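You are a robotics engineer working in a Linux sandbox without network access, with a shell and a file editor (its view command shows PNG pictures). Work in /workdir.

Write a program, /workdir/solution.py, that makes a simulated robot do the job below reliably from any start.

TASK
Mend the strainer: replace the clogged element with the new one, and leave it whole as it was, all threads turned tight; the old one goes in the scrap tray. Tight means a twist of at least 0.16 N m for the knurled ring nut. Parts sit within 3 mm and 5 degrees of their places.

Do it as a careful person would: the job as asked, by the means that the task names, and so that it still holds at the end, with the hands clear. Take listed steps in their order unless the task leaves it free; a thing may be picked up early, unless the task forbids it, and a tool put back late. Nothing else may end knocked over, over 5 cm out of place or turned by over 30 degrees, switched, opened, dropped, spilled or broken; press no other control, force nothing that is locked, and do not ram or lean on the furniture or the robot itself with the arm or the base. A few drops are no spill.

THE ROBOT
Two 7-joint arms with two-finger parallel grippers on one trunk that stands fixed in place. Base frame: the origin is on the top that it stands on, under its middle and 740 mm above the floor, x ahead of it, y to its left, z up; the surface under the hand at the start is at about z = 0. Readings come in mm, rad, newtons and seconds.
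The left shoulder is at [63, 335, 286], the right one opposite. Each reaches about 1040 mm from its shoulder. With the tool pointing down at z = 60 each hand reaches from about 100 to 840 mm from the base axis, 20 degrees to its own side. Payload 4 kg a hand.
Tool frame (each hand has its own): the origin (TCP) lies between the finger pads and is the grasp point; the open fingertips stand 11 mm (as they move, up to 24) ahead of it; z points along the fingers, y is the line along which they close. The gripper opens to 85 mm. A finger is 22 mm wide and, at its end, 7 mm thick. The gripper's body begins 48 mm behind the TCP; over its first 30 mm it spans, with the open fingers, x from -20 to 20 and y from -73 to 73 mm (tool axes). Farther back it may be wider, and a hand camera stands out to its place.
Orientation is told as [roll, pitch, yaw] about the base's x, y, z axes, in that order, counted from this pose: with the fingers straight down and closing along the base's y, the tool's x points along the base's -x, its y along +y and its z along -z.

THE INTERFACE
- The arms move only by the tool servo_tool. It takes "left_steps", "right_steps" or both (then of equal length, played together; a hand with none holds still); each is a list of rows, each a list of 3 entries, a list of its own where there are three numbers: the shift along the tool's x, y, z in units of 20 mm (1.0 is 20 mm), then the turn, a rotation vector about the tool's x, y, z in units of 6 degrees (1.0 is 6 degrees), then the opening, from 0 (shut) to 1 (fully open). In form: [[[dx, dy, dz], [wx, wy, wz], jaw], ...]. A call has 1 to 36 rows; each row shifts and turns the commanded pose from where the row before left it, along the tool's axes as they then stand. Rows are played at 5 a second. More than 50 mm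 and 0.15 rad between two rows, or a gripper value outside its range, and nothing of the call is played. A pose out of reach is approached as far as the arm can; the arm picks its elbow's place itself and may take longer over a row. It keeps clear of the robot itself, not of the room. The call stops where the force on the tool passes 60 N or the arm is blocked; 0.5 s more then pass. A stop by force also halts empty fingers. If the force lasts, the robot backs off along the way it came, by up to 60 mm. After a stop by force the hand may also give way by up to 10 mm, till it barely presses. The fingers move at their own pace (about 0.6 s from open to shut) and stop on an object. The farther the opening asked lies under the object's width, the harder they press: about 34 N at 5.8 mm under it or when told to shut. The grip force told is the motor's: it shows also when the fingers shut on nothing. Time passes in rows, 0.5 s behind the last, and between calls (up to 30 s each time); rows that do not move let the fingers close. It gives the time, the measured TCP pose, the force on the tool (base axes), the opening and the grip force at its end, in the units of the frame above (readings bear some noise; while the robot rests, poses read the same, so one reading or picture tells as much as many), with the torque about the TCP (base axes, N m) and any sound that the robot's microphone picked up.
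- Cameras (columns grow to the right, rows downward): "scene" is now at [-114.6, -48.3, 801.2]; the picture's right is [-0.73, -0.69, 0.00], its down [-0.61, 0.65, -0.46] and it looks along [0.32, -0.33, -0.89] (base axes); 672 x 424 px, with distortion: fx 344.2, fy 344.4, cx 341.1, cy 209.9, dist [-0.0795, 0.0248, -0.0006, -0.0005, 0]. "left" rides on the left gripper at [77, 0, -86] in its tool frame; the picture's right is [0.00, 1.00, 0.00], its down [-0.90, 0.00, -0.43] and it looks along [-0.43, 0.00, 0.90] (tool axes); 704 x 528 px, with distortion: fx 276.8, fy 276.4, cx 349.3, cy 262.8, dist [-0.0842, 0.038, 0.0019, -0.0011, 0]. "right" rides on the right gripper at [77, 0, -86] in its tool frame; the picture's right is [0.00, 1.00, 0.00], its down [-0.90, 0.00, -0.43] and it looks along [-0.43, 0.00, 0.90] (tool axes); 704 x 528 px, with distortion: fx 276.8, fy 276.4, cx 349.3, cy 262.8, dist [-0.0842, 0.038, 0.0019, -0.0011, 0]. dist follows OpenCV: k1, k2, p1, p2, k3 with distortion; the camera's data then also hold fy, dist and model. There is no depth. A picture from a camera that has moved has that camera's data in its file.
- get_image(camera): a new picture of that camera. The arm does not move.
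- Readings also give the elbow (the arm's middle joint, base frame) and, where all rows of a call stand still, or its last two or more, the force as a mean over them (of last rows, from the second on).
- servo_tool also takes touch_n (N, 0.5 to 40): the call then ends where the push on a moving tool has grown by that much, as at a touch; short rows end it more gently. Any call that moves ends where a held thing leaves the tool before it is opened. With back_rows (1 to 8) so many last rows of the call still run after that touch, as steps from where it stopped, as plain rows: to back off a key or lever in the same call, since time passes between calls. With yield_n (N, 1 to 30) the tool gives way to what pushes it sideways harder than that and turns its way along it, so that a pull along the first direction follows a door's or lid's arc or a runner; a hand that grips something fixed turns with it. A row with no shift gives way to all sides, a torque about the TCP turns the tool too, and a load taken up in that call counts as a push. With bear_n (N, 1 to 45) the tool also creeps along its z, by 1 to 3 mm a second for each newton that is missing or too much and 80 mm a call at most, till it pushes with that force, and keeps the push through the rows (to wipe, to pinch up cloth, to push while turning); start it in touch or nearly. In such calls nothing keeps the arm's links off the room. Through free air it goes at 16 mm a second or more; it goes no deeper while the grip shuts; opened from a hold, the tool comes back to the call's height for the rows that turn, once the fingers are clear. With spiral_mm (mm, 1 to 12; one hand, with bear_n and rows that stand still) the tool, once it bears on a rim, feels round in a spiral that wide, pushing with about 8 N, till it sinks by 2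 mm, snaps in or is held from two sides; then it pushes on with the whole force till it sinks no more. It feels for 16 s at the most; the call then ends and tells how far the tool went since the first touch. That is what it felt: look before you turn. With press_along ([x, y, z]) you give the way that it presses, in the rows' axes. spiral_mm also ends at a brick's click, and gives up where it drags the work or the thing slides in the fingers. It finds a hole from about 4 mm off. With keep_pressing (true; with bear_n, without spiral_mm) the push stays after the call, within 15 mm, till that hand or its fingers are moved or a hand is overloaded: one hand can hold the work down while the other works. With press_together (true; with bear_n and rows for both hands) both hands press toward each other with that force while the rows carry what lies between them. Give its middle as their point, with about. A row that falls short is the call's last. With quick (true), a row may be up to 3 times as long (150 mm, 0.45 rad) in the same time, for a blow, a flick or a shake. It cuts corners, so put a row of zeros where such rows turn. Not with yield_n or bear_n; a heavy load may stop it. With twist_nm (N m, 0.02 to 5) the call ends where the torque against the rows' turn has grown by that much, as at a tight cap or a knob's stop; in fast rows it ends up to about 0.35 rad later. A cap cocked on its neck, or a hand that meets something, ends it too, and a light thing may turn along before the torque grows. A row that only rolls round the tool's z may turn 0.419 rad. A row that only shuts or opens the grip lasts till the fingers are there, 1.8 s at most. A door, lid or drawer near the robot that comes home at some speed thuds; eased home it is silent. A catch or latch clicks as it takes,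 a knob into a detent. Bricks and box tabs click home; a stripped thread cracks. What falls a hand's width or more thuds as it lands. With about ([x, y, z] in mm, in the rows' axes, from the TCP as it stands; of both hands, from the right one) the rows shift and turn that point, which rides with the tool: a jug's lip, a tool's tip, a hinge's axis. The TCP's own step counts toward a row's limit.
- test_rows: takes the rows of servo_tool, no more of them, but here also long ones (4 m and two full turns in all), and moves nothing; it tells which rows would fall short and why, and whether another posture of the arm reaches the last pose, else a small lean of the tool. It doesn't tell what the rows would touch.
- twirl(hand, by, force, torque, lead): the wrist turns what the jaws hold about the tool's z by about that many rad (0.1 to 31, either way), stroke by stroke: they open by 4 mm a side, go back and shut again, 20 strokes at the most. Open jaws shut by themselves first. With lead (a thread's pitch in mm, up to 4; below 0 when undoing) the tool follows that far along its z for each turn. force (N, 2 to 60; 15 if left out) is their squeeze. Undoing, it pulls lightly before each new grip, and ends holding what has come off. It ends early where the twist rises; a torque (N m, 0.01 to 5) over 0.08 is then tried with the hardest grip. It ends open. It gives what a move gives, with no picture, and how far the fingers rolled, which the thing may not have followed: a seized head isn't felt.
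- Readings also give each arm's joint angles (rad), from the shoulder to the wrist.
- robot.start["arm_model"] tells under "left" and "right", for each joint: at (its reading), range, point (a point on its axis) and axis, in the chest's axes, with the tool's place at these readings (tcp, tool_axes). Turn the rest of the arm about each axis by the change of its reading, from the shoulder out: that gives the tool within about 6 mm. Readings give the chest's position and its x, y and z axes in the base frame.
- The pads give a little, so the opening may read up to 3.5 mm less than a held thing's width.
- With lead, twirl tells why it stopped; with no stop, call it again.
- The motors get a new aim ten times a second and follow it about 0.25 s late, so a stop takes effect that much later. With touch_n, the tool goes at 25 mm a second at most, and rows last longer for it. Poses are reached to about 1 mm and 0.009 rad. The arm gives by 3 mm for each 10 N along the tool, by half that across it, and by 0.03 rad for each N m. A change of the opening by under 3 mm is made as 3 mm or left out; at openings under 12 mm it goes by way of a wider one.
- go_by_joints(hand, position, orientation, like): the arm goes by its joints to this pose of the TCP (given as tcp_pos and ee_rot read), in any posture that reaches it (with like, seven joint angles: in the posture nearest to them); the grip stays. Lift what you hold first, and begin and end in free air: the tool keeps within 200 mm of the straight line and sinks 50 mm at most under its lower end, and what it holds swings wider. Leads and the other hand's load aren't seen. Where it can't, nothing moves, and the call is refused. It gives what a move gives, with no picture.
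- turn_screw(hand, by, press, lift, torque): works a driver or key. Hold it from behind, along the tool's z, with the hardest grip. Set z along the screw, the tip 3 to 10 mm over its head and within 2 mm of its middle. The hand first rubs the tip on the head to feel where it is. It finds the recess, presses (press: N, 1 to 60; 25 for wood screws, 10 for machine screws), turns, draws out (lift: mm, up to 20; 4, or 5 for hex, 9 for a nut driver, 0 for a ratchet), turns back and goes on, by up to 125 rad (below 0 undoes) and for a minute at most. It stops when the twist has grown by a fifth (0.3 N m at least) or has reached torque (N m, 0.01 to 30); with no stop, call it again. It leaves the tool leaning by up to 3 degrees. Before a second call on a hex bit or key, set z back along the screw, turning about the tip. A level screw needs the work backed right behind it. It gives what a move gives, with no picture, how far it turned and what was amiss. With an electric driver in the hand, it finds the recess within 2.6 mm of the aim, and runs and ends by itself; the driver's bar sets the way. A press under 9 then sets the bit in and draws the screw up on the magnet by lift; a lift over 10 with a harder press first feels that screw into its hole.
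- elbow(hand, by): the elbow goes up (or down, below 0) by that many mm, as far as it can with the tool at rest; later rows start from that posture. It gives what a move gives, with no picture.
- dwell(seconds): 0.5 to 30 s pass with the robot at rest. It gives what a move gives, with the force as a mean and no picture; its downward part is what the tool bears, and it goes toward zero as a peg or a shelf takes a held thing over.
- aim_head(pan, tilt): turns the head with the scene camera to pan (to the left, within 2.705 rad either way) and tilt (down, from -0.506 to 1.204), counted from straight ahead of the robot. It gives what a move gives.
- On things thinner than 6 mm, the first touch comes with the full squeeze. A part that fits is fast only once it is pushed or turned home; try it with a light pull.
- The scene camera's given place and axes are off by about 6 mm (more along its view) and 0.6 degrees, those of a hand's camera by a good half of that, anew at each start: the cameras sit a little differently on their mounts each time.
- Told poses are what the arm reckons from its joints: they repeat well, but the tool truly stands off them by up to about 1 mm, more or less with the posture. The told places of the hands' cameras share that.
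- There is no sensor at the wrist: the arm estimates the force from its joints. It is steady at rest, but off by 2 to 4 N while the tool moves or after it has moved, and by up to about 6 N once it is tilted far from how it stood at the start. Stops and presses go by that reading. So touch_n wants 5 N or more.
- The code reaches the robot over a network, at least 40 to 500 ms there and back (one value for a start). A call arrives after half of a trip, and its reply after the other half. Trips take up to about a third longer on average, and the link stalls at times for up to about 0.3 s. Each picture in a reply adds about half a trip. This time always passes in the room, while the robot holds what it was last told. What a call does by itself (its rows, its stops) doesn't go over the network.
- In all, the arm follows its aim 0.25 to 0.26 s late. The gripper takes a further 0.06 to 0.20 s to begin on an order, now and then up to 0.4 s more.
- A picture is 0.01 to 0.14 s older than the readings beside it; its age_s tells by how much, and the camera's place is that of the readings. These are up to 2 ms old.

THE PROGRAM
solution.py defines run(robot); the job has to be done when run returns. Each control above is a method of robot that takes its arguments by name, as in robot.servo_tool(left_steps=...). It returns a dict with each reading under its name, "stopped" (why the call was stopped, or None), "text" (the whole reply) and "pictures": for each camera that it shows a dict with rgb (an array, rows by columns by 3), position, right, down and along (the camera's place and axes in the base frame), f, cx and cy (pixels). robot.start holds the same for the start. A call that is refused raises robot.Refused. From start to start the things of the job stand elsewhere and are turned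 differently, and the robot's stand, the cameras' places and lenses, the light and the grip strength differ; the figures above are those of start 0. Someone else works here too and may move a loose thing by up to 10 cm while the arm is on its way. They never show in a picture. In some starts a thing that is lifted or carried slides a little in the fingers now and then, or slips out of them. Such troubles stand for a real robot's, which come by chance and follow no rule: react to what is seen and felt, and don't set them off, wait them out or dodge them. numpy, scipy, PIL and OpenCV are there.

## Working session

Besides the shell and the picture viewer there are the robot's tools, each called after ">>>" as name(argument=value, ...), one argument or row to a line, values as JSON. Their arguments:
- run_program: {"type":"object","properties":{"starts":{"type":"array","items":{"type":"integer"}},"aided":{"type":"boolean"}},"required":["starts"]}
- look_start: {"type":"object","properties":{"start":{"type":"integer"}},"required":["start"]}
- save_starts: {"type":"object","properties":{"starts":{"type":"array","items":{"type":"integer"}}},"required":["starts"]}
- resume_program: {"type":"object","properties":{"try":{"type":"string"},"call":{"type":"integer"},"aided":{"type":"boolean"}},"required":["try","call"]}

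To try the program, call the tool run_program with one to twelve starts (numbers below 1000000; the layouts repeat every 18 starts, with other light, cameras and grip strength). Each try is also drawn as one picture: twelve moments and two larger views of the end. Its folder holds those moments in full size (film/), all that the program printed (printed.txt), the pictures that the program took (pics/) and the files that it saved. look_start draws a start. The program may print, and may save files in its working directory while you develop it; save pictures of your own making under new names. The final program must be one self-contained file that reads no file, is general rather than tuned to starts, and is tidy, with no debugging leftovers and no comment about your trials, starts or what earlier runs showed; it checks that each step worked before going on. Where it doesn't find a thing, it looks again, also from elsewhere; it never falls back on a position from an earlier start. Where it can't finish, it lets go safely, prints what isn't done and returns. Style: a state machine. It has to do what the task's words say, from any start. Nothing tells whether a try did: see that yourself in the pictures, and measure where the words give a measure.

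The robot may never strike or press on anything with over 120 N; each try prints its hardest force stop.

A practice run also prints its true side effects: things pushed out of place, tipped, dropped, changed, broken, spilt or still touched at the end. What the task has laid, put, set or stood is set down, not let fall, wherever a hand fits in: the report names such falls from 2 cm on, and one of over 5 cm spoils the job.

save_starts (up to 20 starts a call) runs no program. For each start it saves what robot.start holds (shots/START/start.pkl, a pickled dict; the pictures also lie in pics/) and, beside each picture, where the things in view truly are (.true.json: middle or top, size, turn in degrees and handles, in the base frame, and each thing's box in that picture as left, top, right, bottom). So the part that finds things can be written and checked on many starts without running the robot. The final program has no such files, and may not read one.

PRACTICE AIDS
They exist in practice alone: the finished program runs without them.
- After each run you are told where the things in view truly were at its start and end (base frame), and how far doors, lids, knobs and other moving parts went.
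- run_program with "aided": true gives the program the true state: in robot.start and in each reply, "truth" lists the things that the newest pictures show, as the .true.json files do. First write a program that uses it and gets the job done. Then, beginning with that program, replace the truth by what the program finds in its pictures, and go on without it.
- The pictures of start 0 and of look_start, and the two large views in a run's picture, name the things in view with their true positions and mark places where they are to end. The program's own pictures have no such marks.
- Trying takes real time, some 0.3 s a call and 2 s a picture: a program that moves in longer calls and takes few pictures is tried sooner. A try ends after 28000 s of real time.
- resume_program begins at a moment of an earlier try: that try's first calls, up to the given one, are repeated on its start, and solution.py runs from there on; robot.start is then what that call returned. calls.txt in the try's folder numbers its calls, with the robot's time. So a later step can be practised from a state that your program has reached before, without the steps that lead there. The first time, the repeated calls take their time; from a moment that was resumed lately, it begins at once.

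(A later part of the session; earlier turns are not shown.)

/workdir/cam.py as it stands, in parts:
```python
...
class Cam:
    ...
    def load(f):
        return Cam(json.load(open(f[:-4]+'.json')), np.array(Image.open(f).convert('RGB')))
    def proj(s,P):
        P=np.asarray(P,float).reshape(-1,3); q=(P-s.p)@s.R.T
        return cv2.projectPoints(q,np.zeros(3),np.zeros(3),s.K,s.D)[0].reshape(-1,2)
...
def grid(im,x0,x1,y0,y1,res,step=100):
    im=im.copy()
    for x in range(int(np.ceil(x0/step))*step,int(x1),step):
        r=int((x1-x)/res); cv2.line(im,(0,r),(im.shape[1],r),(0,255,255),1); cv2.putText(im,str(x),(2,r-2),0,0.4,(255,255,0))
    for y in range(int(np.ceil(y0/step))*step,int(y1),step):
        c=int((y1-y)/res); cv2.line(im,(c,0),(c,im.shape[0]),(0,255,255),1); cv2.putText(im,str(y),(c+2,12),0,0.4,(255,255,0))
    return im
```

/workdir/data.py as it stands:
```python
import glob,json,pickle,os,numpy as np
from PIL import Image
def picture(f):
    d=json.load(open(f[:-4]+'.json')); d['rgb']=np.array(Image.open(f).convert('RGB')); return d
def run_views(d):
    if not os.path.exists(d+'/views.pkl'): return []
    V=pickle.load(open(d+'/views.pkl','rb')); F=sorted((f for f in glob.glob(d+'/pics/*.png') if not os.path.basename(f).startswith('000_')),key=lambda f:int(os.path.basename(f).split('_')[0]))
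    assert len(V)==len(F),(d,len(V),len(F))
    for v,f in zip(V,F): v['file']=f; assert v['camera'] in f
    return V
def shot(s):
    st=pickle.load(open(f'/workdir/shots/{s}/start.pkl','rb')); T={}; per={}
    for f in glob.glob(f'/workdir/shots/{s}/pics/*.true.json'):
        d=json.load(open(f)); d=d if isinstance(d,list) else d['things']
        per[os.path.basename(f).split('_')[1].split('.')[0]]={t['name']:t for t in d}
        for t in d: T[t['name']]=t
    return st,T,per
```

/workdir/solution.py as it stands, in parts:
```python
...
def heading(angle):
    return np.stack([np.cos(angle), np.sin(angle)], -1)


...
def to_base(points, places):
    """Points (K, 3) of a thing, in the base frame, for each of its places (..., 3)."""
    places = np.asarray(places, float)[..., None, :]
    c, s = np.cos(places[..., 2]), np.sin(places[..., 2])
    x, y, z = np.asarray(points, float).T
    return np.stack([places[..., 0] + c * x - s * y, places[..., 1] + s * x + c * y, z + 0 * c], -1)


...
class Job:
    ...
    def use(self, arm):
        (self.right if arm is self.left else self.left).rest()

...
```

View /workdir/my/m1.png

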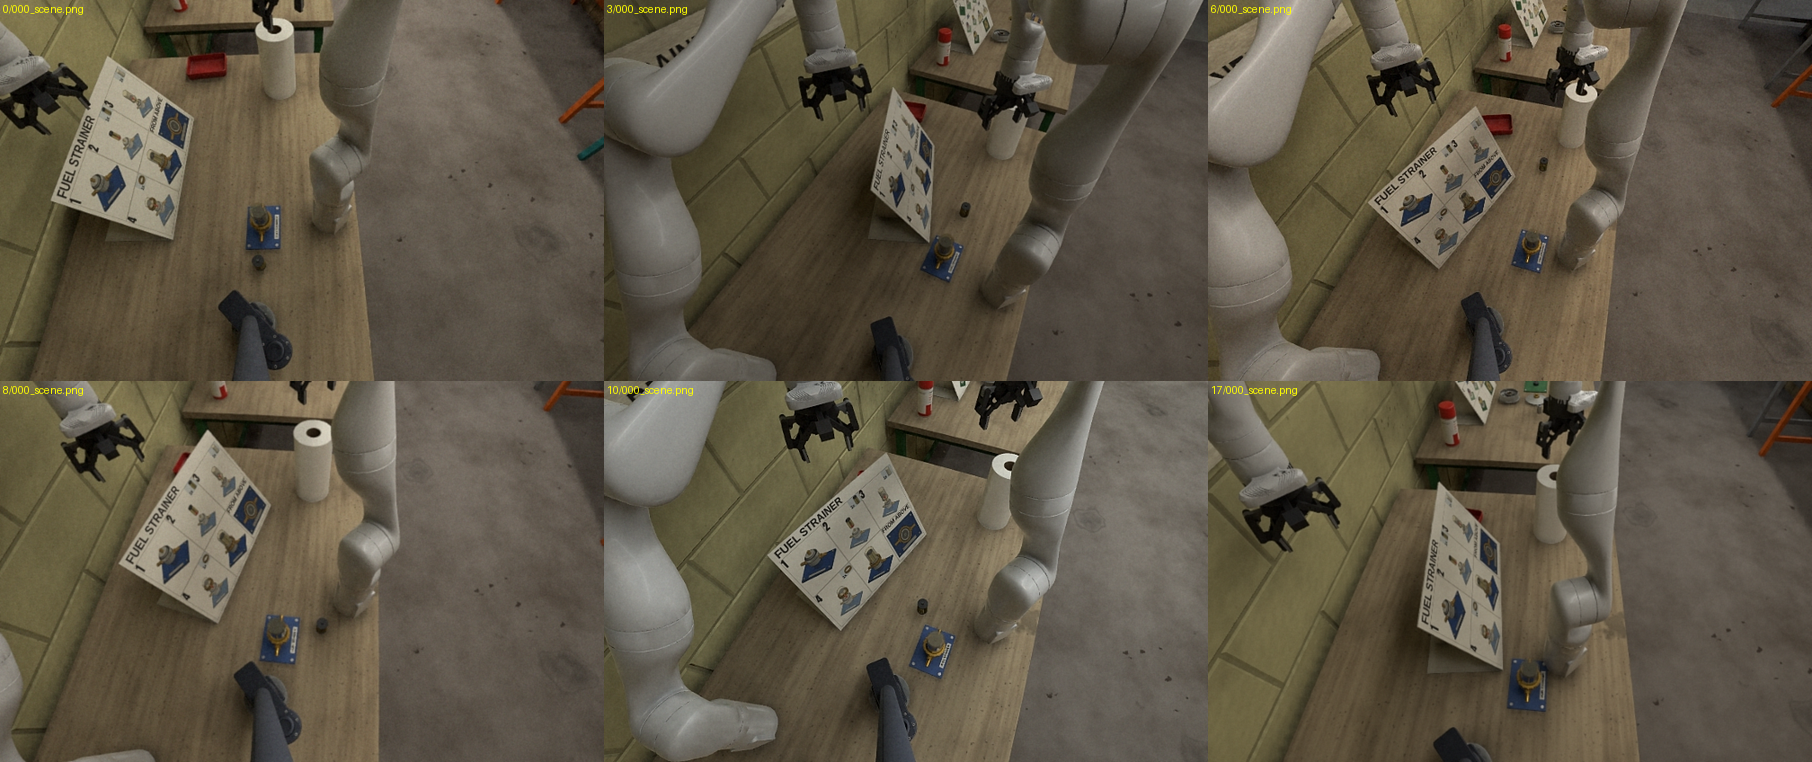

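View /workdir/my/m2.png

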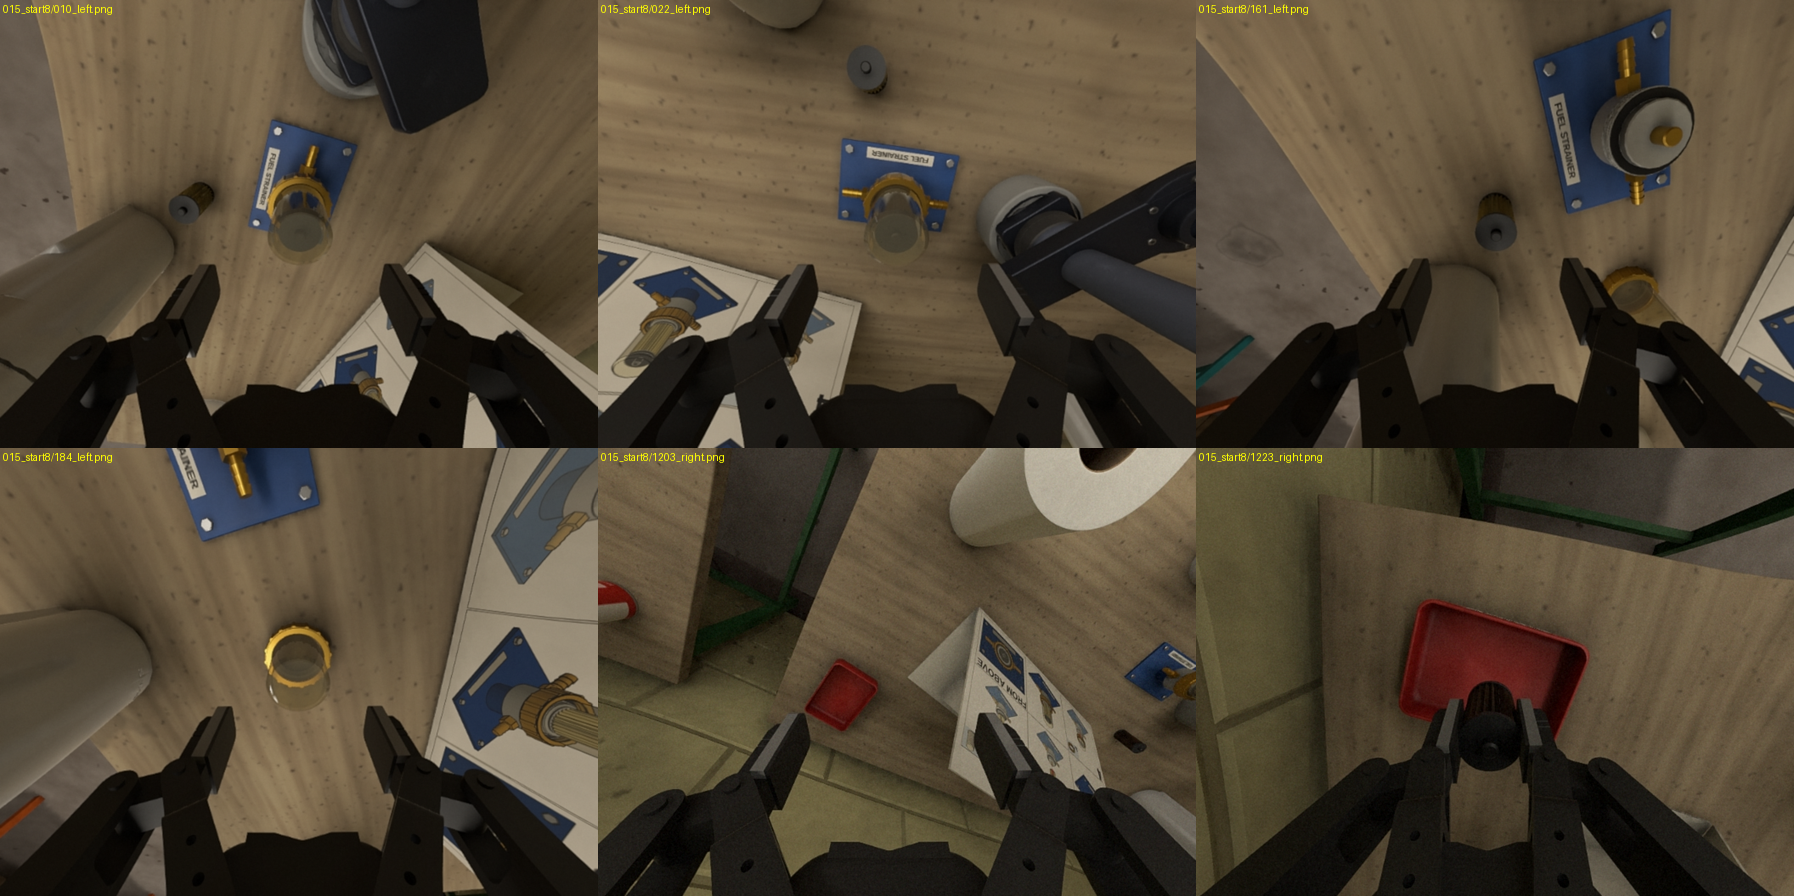

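```bash
cd /workdir && cat > allviews.py <<'E'
import glob,numpy as np,math,pickle,os
from data import *
def layout_truth():
    L={}
    for s in range(36):
        L.setdefault(s%18,{}).update(shot(s)[1])
    for d in glob.glob('runs/01[45]_start*'):
        s=int(d.split('start')[1])%18
        for v in run_views(d):
            for t in v['truth'] or []:
                if t['name'] in('scrap','new element') and t['name'] not in L[s] and t.get('foot_top_z',[0])[0]<5: L[s][t['name']]=t
    return L
if os.path.exists('my/L.pkl'): L=pickle.load(open('my/L.pkl','rb'))
else: L=layout_truth(); pickle.dump(L,open('my/L.pkl','wb'))
def pl(t): return np.array([*(t.get('centre') or t['top'])[:2],math.radians(t['yaw'])])
def shots():
    for s in sorted(int(x) for x in os.listdir('shots')):
        st,T,per=shot(s)
        for c in st['pictures']:
            yield dict(start=s,camera=c,file=f'shots/{s}/pics/000_{c}.png',seen=per[c],T={**L[s%18],**T},state=st,first=True)
def runs(pat='runs/0*_start*'):
    for d in sorted(glob.glob(pat)):
        s=int(d.split('start')[1])
        try: V=run_views(d)
        except AssertionError: continue
        for v in V:
            if v['truth'] is None: continue
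            yield dict(start=s,camera=v['camera'],file=v['file'],seen={t['name']:t for t in v['truth']},T={**L[s%18],**v['known']},state=v['state'],first=False,run=d)
E
python - <<'E'
from allviews import *
A=list(shots()); B=list(runs()); print(len(A),len(B), {k:'scrap' in v for k,v in L.items() if 'scrap' not in v}, [k for k,v in L.items() if 'new element' not in v])
# do layouts repeat exactly?
for s in (0,3,8):
    for k in (s,s+18):
        T=shot(k)[1]; print(k,{n[:8]:pl(t).round(2).tolist() for n,t in T.items() if n[:3] in('new','knu','str','scr','sho')})
E
```

```text
114 220 {} []
0 {'new elem': [99.0, -108.0, -2.6], 'knurled ': [168.0, -185.0, -0.79], 'scrap': [771.0, -465.0, 0.87], 'strainer': [536.0, -70.0, -0.79], 'shop pap': [508.0, -581.0, 0.86]}
18 {'new elem': [99.0, -108.0, -2.6], 'knurled ': [168.0, -185.0, -0.79], 'scrap': [771.0, -465.0, 0.87], 'shop pap': [508.0, -581.0, 0.86], 'strainer': [536.0, -70.0, -0.79]}
3 {'new elem': [323.0, -349.0, -2.78], 'knurled ': [204.0, -221.0, -0.79], 'scrap': [869.0, -346.0, 0.99], 'shop pap': [543.0, -616.0, 0.86], 'strainer': [492.0, -201.0, -0.44]}
21 {'new elem': [322.0, -349.0, -2.78], 'knurled ': [204.0, -221.0, -0.79], 'scrap': [869.0, -346.0, 0.99], 'shop pap': [543.0, -617.0, 0.86], 'strainer': [492.0, -201.0, -0.44]}
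8 {'new elem': [49.0, -216.0, -3.04], 'knurled ': [98.0, -115.0, -0.79], 'shop pap': [437.0, -510.0, 0.86], 'strainer': [433.0, -131.0, -0.98], 'scrap tr': [771.0, -254.0, 0.66]}
26 {'new elem': [49.0, -216.0, -3.04], 'knurled ': [98.0, -115.0, -0.79], 'shop pap': [437.0, -511.0, 0.86], 'strainer': [433.0, -131.0, -0.99]}
```

```bash
cd /workdir && cat > stats.py <<'E'
from allviews import *
from cam import Cam
import cv2
from solution import to_base
import matplotlib; matplotlib.use('Agg'); import matplotlib.pyplot as plt
E
python stats.py 2>&1 | tail -1; python -c "import cv2,scipy,numpy;print(cv2.__version__,scipy.__version__,numpy.__version__)"
```

```text
ModuleNotFoundError: No module named 'matplotlib'
4.12.0 1.16.1 2.3.5
```

```bash
cd /workdir && cat > stats.py <<'E'
from allviews import *
from cam import Cam
import cv2, collections
from solution import to_base, grid, heading
def feat(rgb):
    g=np.log(cv2.GaussianBlur(rgb.astype(np.float32),(0,0),1.0)+4)
    return np.stack([g[...,0]-g[...,1],g[...,2]-g[...,1],g.mean(-1)],-1)
def samp(c,F,P,hand):
    P=np.asarray(P,float).reshape(-1,3); q=(P-c.p)@c.R.T; uv=c.proj(P)
    ok=(q[:,2]>20)&(np.hypot(q[:,0],q[:,1])<1.5*q[:,2])&(uv[:,0]>2)&(uv[:,0]<F.shape[1]-3)&(uv[:,1]>2)&(uv[:,1]<(300 if hand else F.shape[0]-3))
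    if ok.mean()<.3: return None
    uv=np.round(uv[ok]).astype(int); return np.median(F[uv[:,1],uv[:,0]],0)
S=collections.defaultdict(list)
for v in list(shots())+list(runs()):
    c=Cam.load(v['file']); F=feat(c.rgb); T=v['T']; h=v['camera']!='scene'
    P=pl(L[v['start']%18]['knurled ring nut']); lf=pl(T['strainer leaflet'])
    w=samp(c,F,to_base(grid(np.arange(-150,400,15),np.arange(-200,80,15),[0]),P),h)
    if w is None: continue
    S['wood abs'].append(w)
    def add(n,pts):
        x=samp(c,F,pts,h)
        if x is not None: S[n+(' H' if h else ' S')].append(x-w)
    if 'knurled ring nut' in v['seen']: add('plate',to_base([[x,y,4] for x in(-45,-38,38,45) for y in (-20,-15,15,20,25)],P))
    if not h:
        add('wall',to_base(grid(np.arange(100,600,20),[547],np.arange(20,200,20)),P))
        add('floor',to_base(grid(np.arange(-100,600,20),np.arange(-1200,-800,20),[-740]),P))
        add('wood back',to_base(grid(np.arange(-300,0,20),np.arange(430,530,20),[0]),P))
    s=np.arange(10,300,10); 
    add('leaflet',to_base([[x,-96.5+k*.5,k*.866] for x in np.arange(-200,201,10) for k in s],lf))
    if 'shop paper roll' in v['seen']:
        r=pl(T['shop paper roll']); d=c.p[:2]-r[:2]; a=np.arctan2(d[1],d[0])
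        add('roll',[[*(r[:2]+56*heading(a+b)),z] for b in np.arange(-1,1.1,.2) for z in range(20,200,20)])
    if 'scrap' in v['seen'] and h: add('tray',to_base(grid(np.arange(-50,51,10),np.arange(-30,31,10),[4]),pl(T['scrap'])))
    for n in('new element','clogged element'):
        t=v['seen'].get(n)
        if t and t['foot_top_z'][0]<2 and t['tilt']<5 and h:
            r=pl(t); d=c.p[:2]-r[:2]; a=np.arctan2(d[1],d[0])
            add(n+' cap',[[*(r[:2]+9*heading(b)),51] for b in np.arange(0,6.2,.4)])
            if np.linalg.norm(d)>60: add(n+' side',[[*(r[:2]+14*heading(a+b)),z] for b in np.arange(-.8,.9,.2) for z in range(15,40,5)])
        if t and t['foot_top_z'][0]<2 and not h: add(n,[[*t['centre'][:2],z] for z in range(20,40,4)])
    t=v['seen'].get('knurled ring nut')
    if t and t['foot_top_z'][0]<2 and h: add('ring',[[*(pl(t)[:2]+26*heading(b)),14] for b in np.arange(0,6.2,.2)])
np.set_printoptions(precision=2,suppress=True,linewidth=200)
for k in sorted(S):
    a=np.array(S[k]); print(f'{k:24s}{len(a):4d}',*[f'{n}{np.percentile(a[:,i],[2,15,50,85,98])}' for i,n in enumerate('uvL')])
E
python stats.py
```

```text
clogged element S          4 u[-0.13 -0.12 -0.02  0.17  0.24] v[-0.05 -0.04  0.06  0.17  0.19] L[-1.87 -1.49 -0.91 -0.85 -0.84]
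clogged element cap H     26 u[-0.15 -0.15 -0.1  -0.07 -0.04] v[0.05 0.1  0.17 0.23 0.24] L[-1.2  -1.11 -0.95 -0.56 -0.42]
clogged element side H    28 u[-0.05  0.1   0.23  0.27  0.29] v[-0.21 -0.17 -0.11 -0.    0.08] L[-2.05 -2.   -1.72 -1.32 -0.11]
floor S                   75 u[-0.05 -0.05 -0.05 -0.04  0.  ] v[0.04 0.14 0.15 0.15 0.16] L[-0.14 -0.08 -0.02  0.02  0.12]
leaflet H                 65 u[-0.1  -0.09 -0.09 -0.08 -0.08] v[0.13 0.13 0.14 0.15 0.16] L[0.04 0.2  0.33 0.41 0.46]
leaflet S                 80 u[-0.1  -0.09 -0.09 -0.08 -0.05] v[0.05 0.13 0.14 0.16 0.16] L[0.22 0.38 0.44 0.49 0.56]
new element S             73 u[-0.12 -0.09 -0.03  0.08  0.13] v[-0.65 -0.49 -0.02  0.14  0.22] L[-1.36 -1.13 -0.92 -0.52 -0.12]
new element cap H         85 u[-0.14 -0.13 -0.12 -0.11 -0.05] v[0.09 0.18 0.21 0.22 0.23] L[-1.1  -0.97 -0.65 -0.23 -0.1 ]
new element side H        83 u[-0.02 -0.    0.03  0.08  0.11] v[-0.7  -0.6  -0.41 -0.29 -0.12] L[-1.41 -1.27 -0.79 -0.34 -0.27]
plate H                  135 u[-0.57 -0.52 -0.33 -0.24 -0.22] v[0.28 0.4  0.57 0.7  0.73] L[-0.7  -0.62 -0.4  -0.23 -0.15]
plate S                   80 u[-0.33 -0.29 -0.24 -0.2  -0.17] v[0.27 0.35 0.45 0.52 0.55] L[-0.68 -0.62 -0.41 -0.32 -0.27]
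ring H                    13 u[0.02 0.05 0.1  0.13 0.14] v[-0.85 -0.7  -0.46 -0.23 -0.2 ] L[-0.68 -0.5  -0.34  0.02  0.26]
roll H                    72 u[-0.07 -0.06 -0.06 -0.05 -0.04] v[0.01 0.04 0.1  0.11 0.13] L[-0.11 -0.01  0.13  0.23  0.34]
roll S                    40 u[-0.07 -0.06 -0.05 -0.05 -0.04] v[0.04 0.07 0.09 0.1  0.11] L[-0.3   0.1   0.19  0.24  0.28]
tray H                    15 u[0.19 0.95 1.01 1.04 1.06] v[0.02 0.04 0.07 0.11 0.14] L[-0.85 -0.85 -0.75 -0.57  0.11]
wall S                    80 u[-0.08 -0.07 -0.06 -0.05 -0.01] v[-0.23 -0.12 -0.11 -0.05  0.13] L[-0.16 -0.07 -0.    0.07  0.16]
wood abs                 251 u[0.09 0.1  0.15 0.18 0.2 ] v[-0.34 -0.31 -0.28 -0.22 -0.16] L[4.33 4.42 4.55 4.67 4.82]
wood back S               80 u[-0.07  0.01  0.01  0.02  0.03] v[-0.07 -0.06 -0.05 -0.04  0.11] L[-0.55 -0.37 -0.29 -0.17  0.55]
```

```bash
cd /workdir && cp -r src my/src_v1 && python - <<'E'
from allviews import *
v=next(runs()); print(v['state'].keys()); print(picture(v['file']).keys())
for v in runs():
    if v['run'].endswith('015_start6') :
        t=v['seen']
        print(v['file'].split('/')[-1], {k[:7]:(x.get('centre') or x.get('top'),x.get('foot_top_z')) for k,x in t.items() if k[:3] in('new','clo','knu','cle')})
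st=shot(0)[0]; print(st.keys()); print(st['pictures']['scene'].keys())
E
```

```text
dict_keys(['stopped', 'clock', 'left_tcp_pos', 'left_ee_rot', 'left_wrist_force', 'left_ft_torque', 'left_grip_width', 'left_grasp_force', 'left_joint angles', 'left_elbow', 'right_tcp_pos', 'right_ee_rot', 'right_wrist_force', 'right_ft_torque', 'right_grip_width', 'right_grasp_force', 'right_joint angles', 'right_elbow', "right joints allow a turn about the tool's z of", 'chest position', 'chest axes', 'head pan, tilt'])
dict_keys(['position', 'right', 'down', 'along', 'f', 'cx', 'cy', 'fy', 'dist', 'model', 'age_s', 'rgb'])
006_scene.png {'new ele': ([393.0, -430.0, 27.0], [0.0, 54.0]), 'clear s': ([133.0, -221.0, 89.0], [57.0, 121.0]), 'knurled': ([133.0, -221.0, 57.0], [49.0, 64.0]), 'clogged': ([133.0, -221.0, 90.0], [63.0, 117.0])}
007_scene.png {'new ele': ([393.0, -430.0, 27.0], [0.0, 54.0]), 'clear s': ([133.0, -221.0, 89.0], [57.0, 121.0]), 'knurled': ([133.0, -221.0, 57.0], [49.0, 64.0]), 'clogged': ([133.0, -221.0, 90.0], [63.0, 117.0])}
010_left.png {'new ele': ([393.0, -430.0, 27.0], [0.0, 54.0]), 'clear s': ([133.0, -221.0, 89.0], [57.0, 121.0]), 'knurled': ([133.0, -221.0, 57.0], [49.0, 64.0]), 'clogged': ([133.0, -221.0, 90.0], [63.0, 117.0])}
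016_left.png {'new ele': ([393.0, -430.0, 27.0], [0.0, 54.0]), 'clear s': ([133.0, -221.0, 89.0], [57.0, 121.0]), 'knurled': ([133.0, -221.0, 57.0], [49.0, 64.0]), 'clogged': ([133.0, -221.0, 90.0], [63.0, 117.0])}
020_left.png {'new ele': ([393.0, -430.0, 27.0], [0.0, 54.0]), 'clear s': ([133.0, -221.0, 89.0], [57.0, 121.0]), 'knurled': ([133.0, -221.0, 57.0], [49.0, 64.0]), 'clogged': ([133.0, -221.0, 90.0], [63.0, 117.0])}
023_left.png {'new ele': ([393.0, -430.0, 27.0], [0.0, 54.0]), 'clear s': ([133.0, -221.0, 89.0], [57.0, 121.0]), 'knurled': ([133.0, -221.0, 57.0], [49.0, 64.0]), 'clogged': ([133.0, -221.0, 90.0], [63.0, 117.0])}
167_right.png {'new ele': ([393.0, -430.0, 27.0], [0.0, 54.0]), 'clear s': ([273.0, -321.0, 32.0], [0.0, 64.0]), 'knurled': ([273.0, -321.0, 8.0], [0.0, 15.0]), 'clogged': ([193.0, -81.0, 27.0], [0.0, 54.0])}
173_scene.png {'new ele': ([384.0, -387.0, 27.0], [0.0, 54.0]), 'clear s': ([273.0, -321.0, 32.0], [0.0, 64.0]), 'knurled': ([273.0, -321.0, 8.0], [0.0, 15.0]), 'clogged': ([193.0, -81.0, 27.0], [0.0, 54.0])}
176_right.png {'new ele': ([384.0, -387.0, 27.0], [0.0, 54.0]), 'clear s': ([273.0, -321.0, 32.0], [0.0, 64.0]), 'knurled': ([273.0, -321.0, 8.0], [0.0, 15.0]), 'clogged': ([193.0, -81.0, 27.0], [0.0, 54.0])}
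177_left.png {'new ele': ([384.0, -387.0, 27.0], [0.0, 54.0]), 'clear s': ([273.0, -321.0, 32.0], [0.0, 64.0]), 'knurled': ([273.0, -321.0, 8.0], [0.0, 15.0]), 'clogged': ([193.0, -81.0, 27.0], [0.0, 54.0])}
178_right.png {'new ele': ([384.0, -387.0, 27.0], [0.0, 54.0]), 'clear s': ([273.0, -321.0, 32.0], [0.0, 64.0]), 'knurled': ([273.0, -321.0, 8.0], [0.0, 15.0]), 'clogged': ([193.0, -81.0, 27.0], [0.0, 54.0])}
182_right.png {'new ele': ([384.0, -387.0, 27.0], [0.0, 54.0]), 'clear s': ([273.0, -321.0, 32.0], [0.0, 64.0]), 'knurled': ([273.0, -321.0, 8.0], [0.0, 15.0]), 'clogged': ([193.0, -81.0, 27.0], [0.0, 54.0])}
200_left.png {'new ele': ([253.0, -162.0, 27.0], [0.0, 54.0]), 'clear s': ([273.0, -321.0, 32.0], [0.0, 64.0]), 'knurled': ([273.0, -321.0, 8.0], [0.0, 15.0]), 'clogged': ([193.0, -81.0, 27.0], [0.0, 54.0])}
221_left.png {'new ele': ([133.0, -220.0, 90.0], [63.0, 117.0]), 'clear s': ([273.0, -321.0, 32.0], [0.0, 64.0]), 'knurled': ([273.0, -321.0, 8.0], [0.0, 15.0]), 'clogged': ([193.0, -81.0, 27.0], [0.0, 54.0])}
392_right.png {'new ele': ([133.0, -220.0, 90.0], [63.0, 117.0]), 'clear s': ([133.0, -221.0, 89.0], [57.0, 121.0]), 'knurled': ([133.0, -221.0, 57.0], [49.0, 64.0]), 'clogged': ([193.0, -81.0, 27.0], [0.0, 54.0])}
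396_right.png {'new ele': ([133.0, -220.0, 90.0], [63.0, 117.0]), 'clear s': ([133.0, -221.0, 89.0], [57.0, 121.0]), 'knurled': ([133.0, -221.0, 57.0], [49.0, 64.0]), 'clogged': ([193.0, -81.0, 27.0], [0.0, 54.0])}
399_right.png {'new ele': ([133.0, -220.0, 90.0], [63.0, 117.0]), 'clear s': ([133.0, -221.0, 89.0], [57.0, 121.0]), 'knurled': ([133.0, -221.0, 57.0], [49.0, 64.0]), 'clogged': ([193.0, -81.0, 27.0], [0.0, 54.0])}
403_right.png {'new ele': ([133.0, -220.0, 90.0], [63.0, 117.0]), 'clear s': ([133.0, -221.0, 89.0], [57.0, 121.0]), 'knurled': ([133.0, -221.0, 57.0], [49.0, 64.0]), 'clogged': ([193.0, -81.0, 27.0], [0.0, 54.0])}
409_right.png {'new ele': ([133.0, -220.0, 90.0], [63.0, 117.0]), 'clear s': ([133.0, -221.0, 89.0], [57.0, 121.0]), 'knurled': ([133.0, -221.0, 57.0], [49.0, 64.0]), 'clogged': ([679.0, -370.0, 91.0], [63.0, 118.0])}
dict_keys(['stopped', 'text', 'clock', 'left_tcp_pos', 'left_ee_rot', 'left_wrist_force', 'left_ft_torque', 'left_grip_width', 'left_grasp_force', 'left_joint angles', 'left_elbow', 'right_tcp_pos', 'right_ee_rot', 'right_wrist_force', 'right_ft_torque', 'right_grip_width', 'right_grasp_force', 'right_joint angles', 'right_elbow', 'chest position', 'chest axes', 'head pan, tilt', 'pictures', 'arm_model'])
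dict_keys(['position', 'right', 'down', 'along', 'f', 'cx', 'cy', 'fy', 'dist', 'model', 'age_s', 'rgb'])
```

```bash
cd /workdir && cat > p1.py <<'E'
import sys; from allviews import *
import cv2
from PIL import Image
def ramp(x,a,b): return np.clip((x-a)/(b-a),0,1)
def wood_colour(colour):
    p=colour[::6,::6].reshape(-1,3)
    p=p[(p[:,0]<0.35)&(p[:,2]>np.percentile(p[:,2],90)-1.1)&(p[:,1]>-0.55)]
    w=np.median(p[p[:,0]>np.percentile(p[:,0],70)],0)
    for _ in range(4):
        w=np.median(p[np.hypot(p[:,0]-w[0],(p[:,1]-w[1])/2)<0.035],0)
    return w
def col(f):
    rgb=np.array(Image.open(f).convert('RGB'))
    g=np.log(cv2.GaussianBlur(rgb.astype(np.float32),(0,0),1.0)+4)
    c=np.dstack([g[...,0]-g[...,1],g[...,2]-g[...,1],g.mean(-1)])
    return rgb,c-wood_colour(c),wood_colour(c)
if __name__=='__main__':
    rows=[]
    for f in sys.argv[1:]:
        rgb,c,w=col(f); u,v,l=np.moveaxis(c,-1,0); print(f,w.round(2))
        wood=ramp(np.sqrt((u/.045)**2+(v/.11)**2+(np.minimum(l+.3,0)/.35)**2),1.5,.7)
        e=np.dstack([.5+u*3,.5+l*.4,.5+v*2]); 
        rows.append(np.hstack([cv2.resize(x,(480,330)) for x in(rgb,(np.clip(e,0,1)*255).astype(np.uint8),np.dstack([wood*255]*3).astype(np.uint8))]))
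    Image.fromarray(np.vstack(rows)).save('my/p1.png')
E
python p1.py shots/{8,10}/pics/000_scene.png shots/6/pics/000_{left,right}.png runs/015_start8/pics/161_left.png
```

```text
shots/8/pics/000_scene.png [ 0.14 -0.28  4.44]
shots/10/pics/000_scene.png [ 0.11 -0.24  4.53]
shots/6/pics/000_left.png [ 0.15 -0.31  4.41]
shots/6/pics/000_right.png [ 0.11 -0.29  4.51]
runs/015_start8/pics/161_left.png [ 0.17 -0.3   4.53]
```

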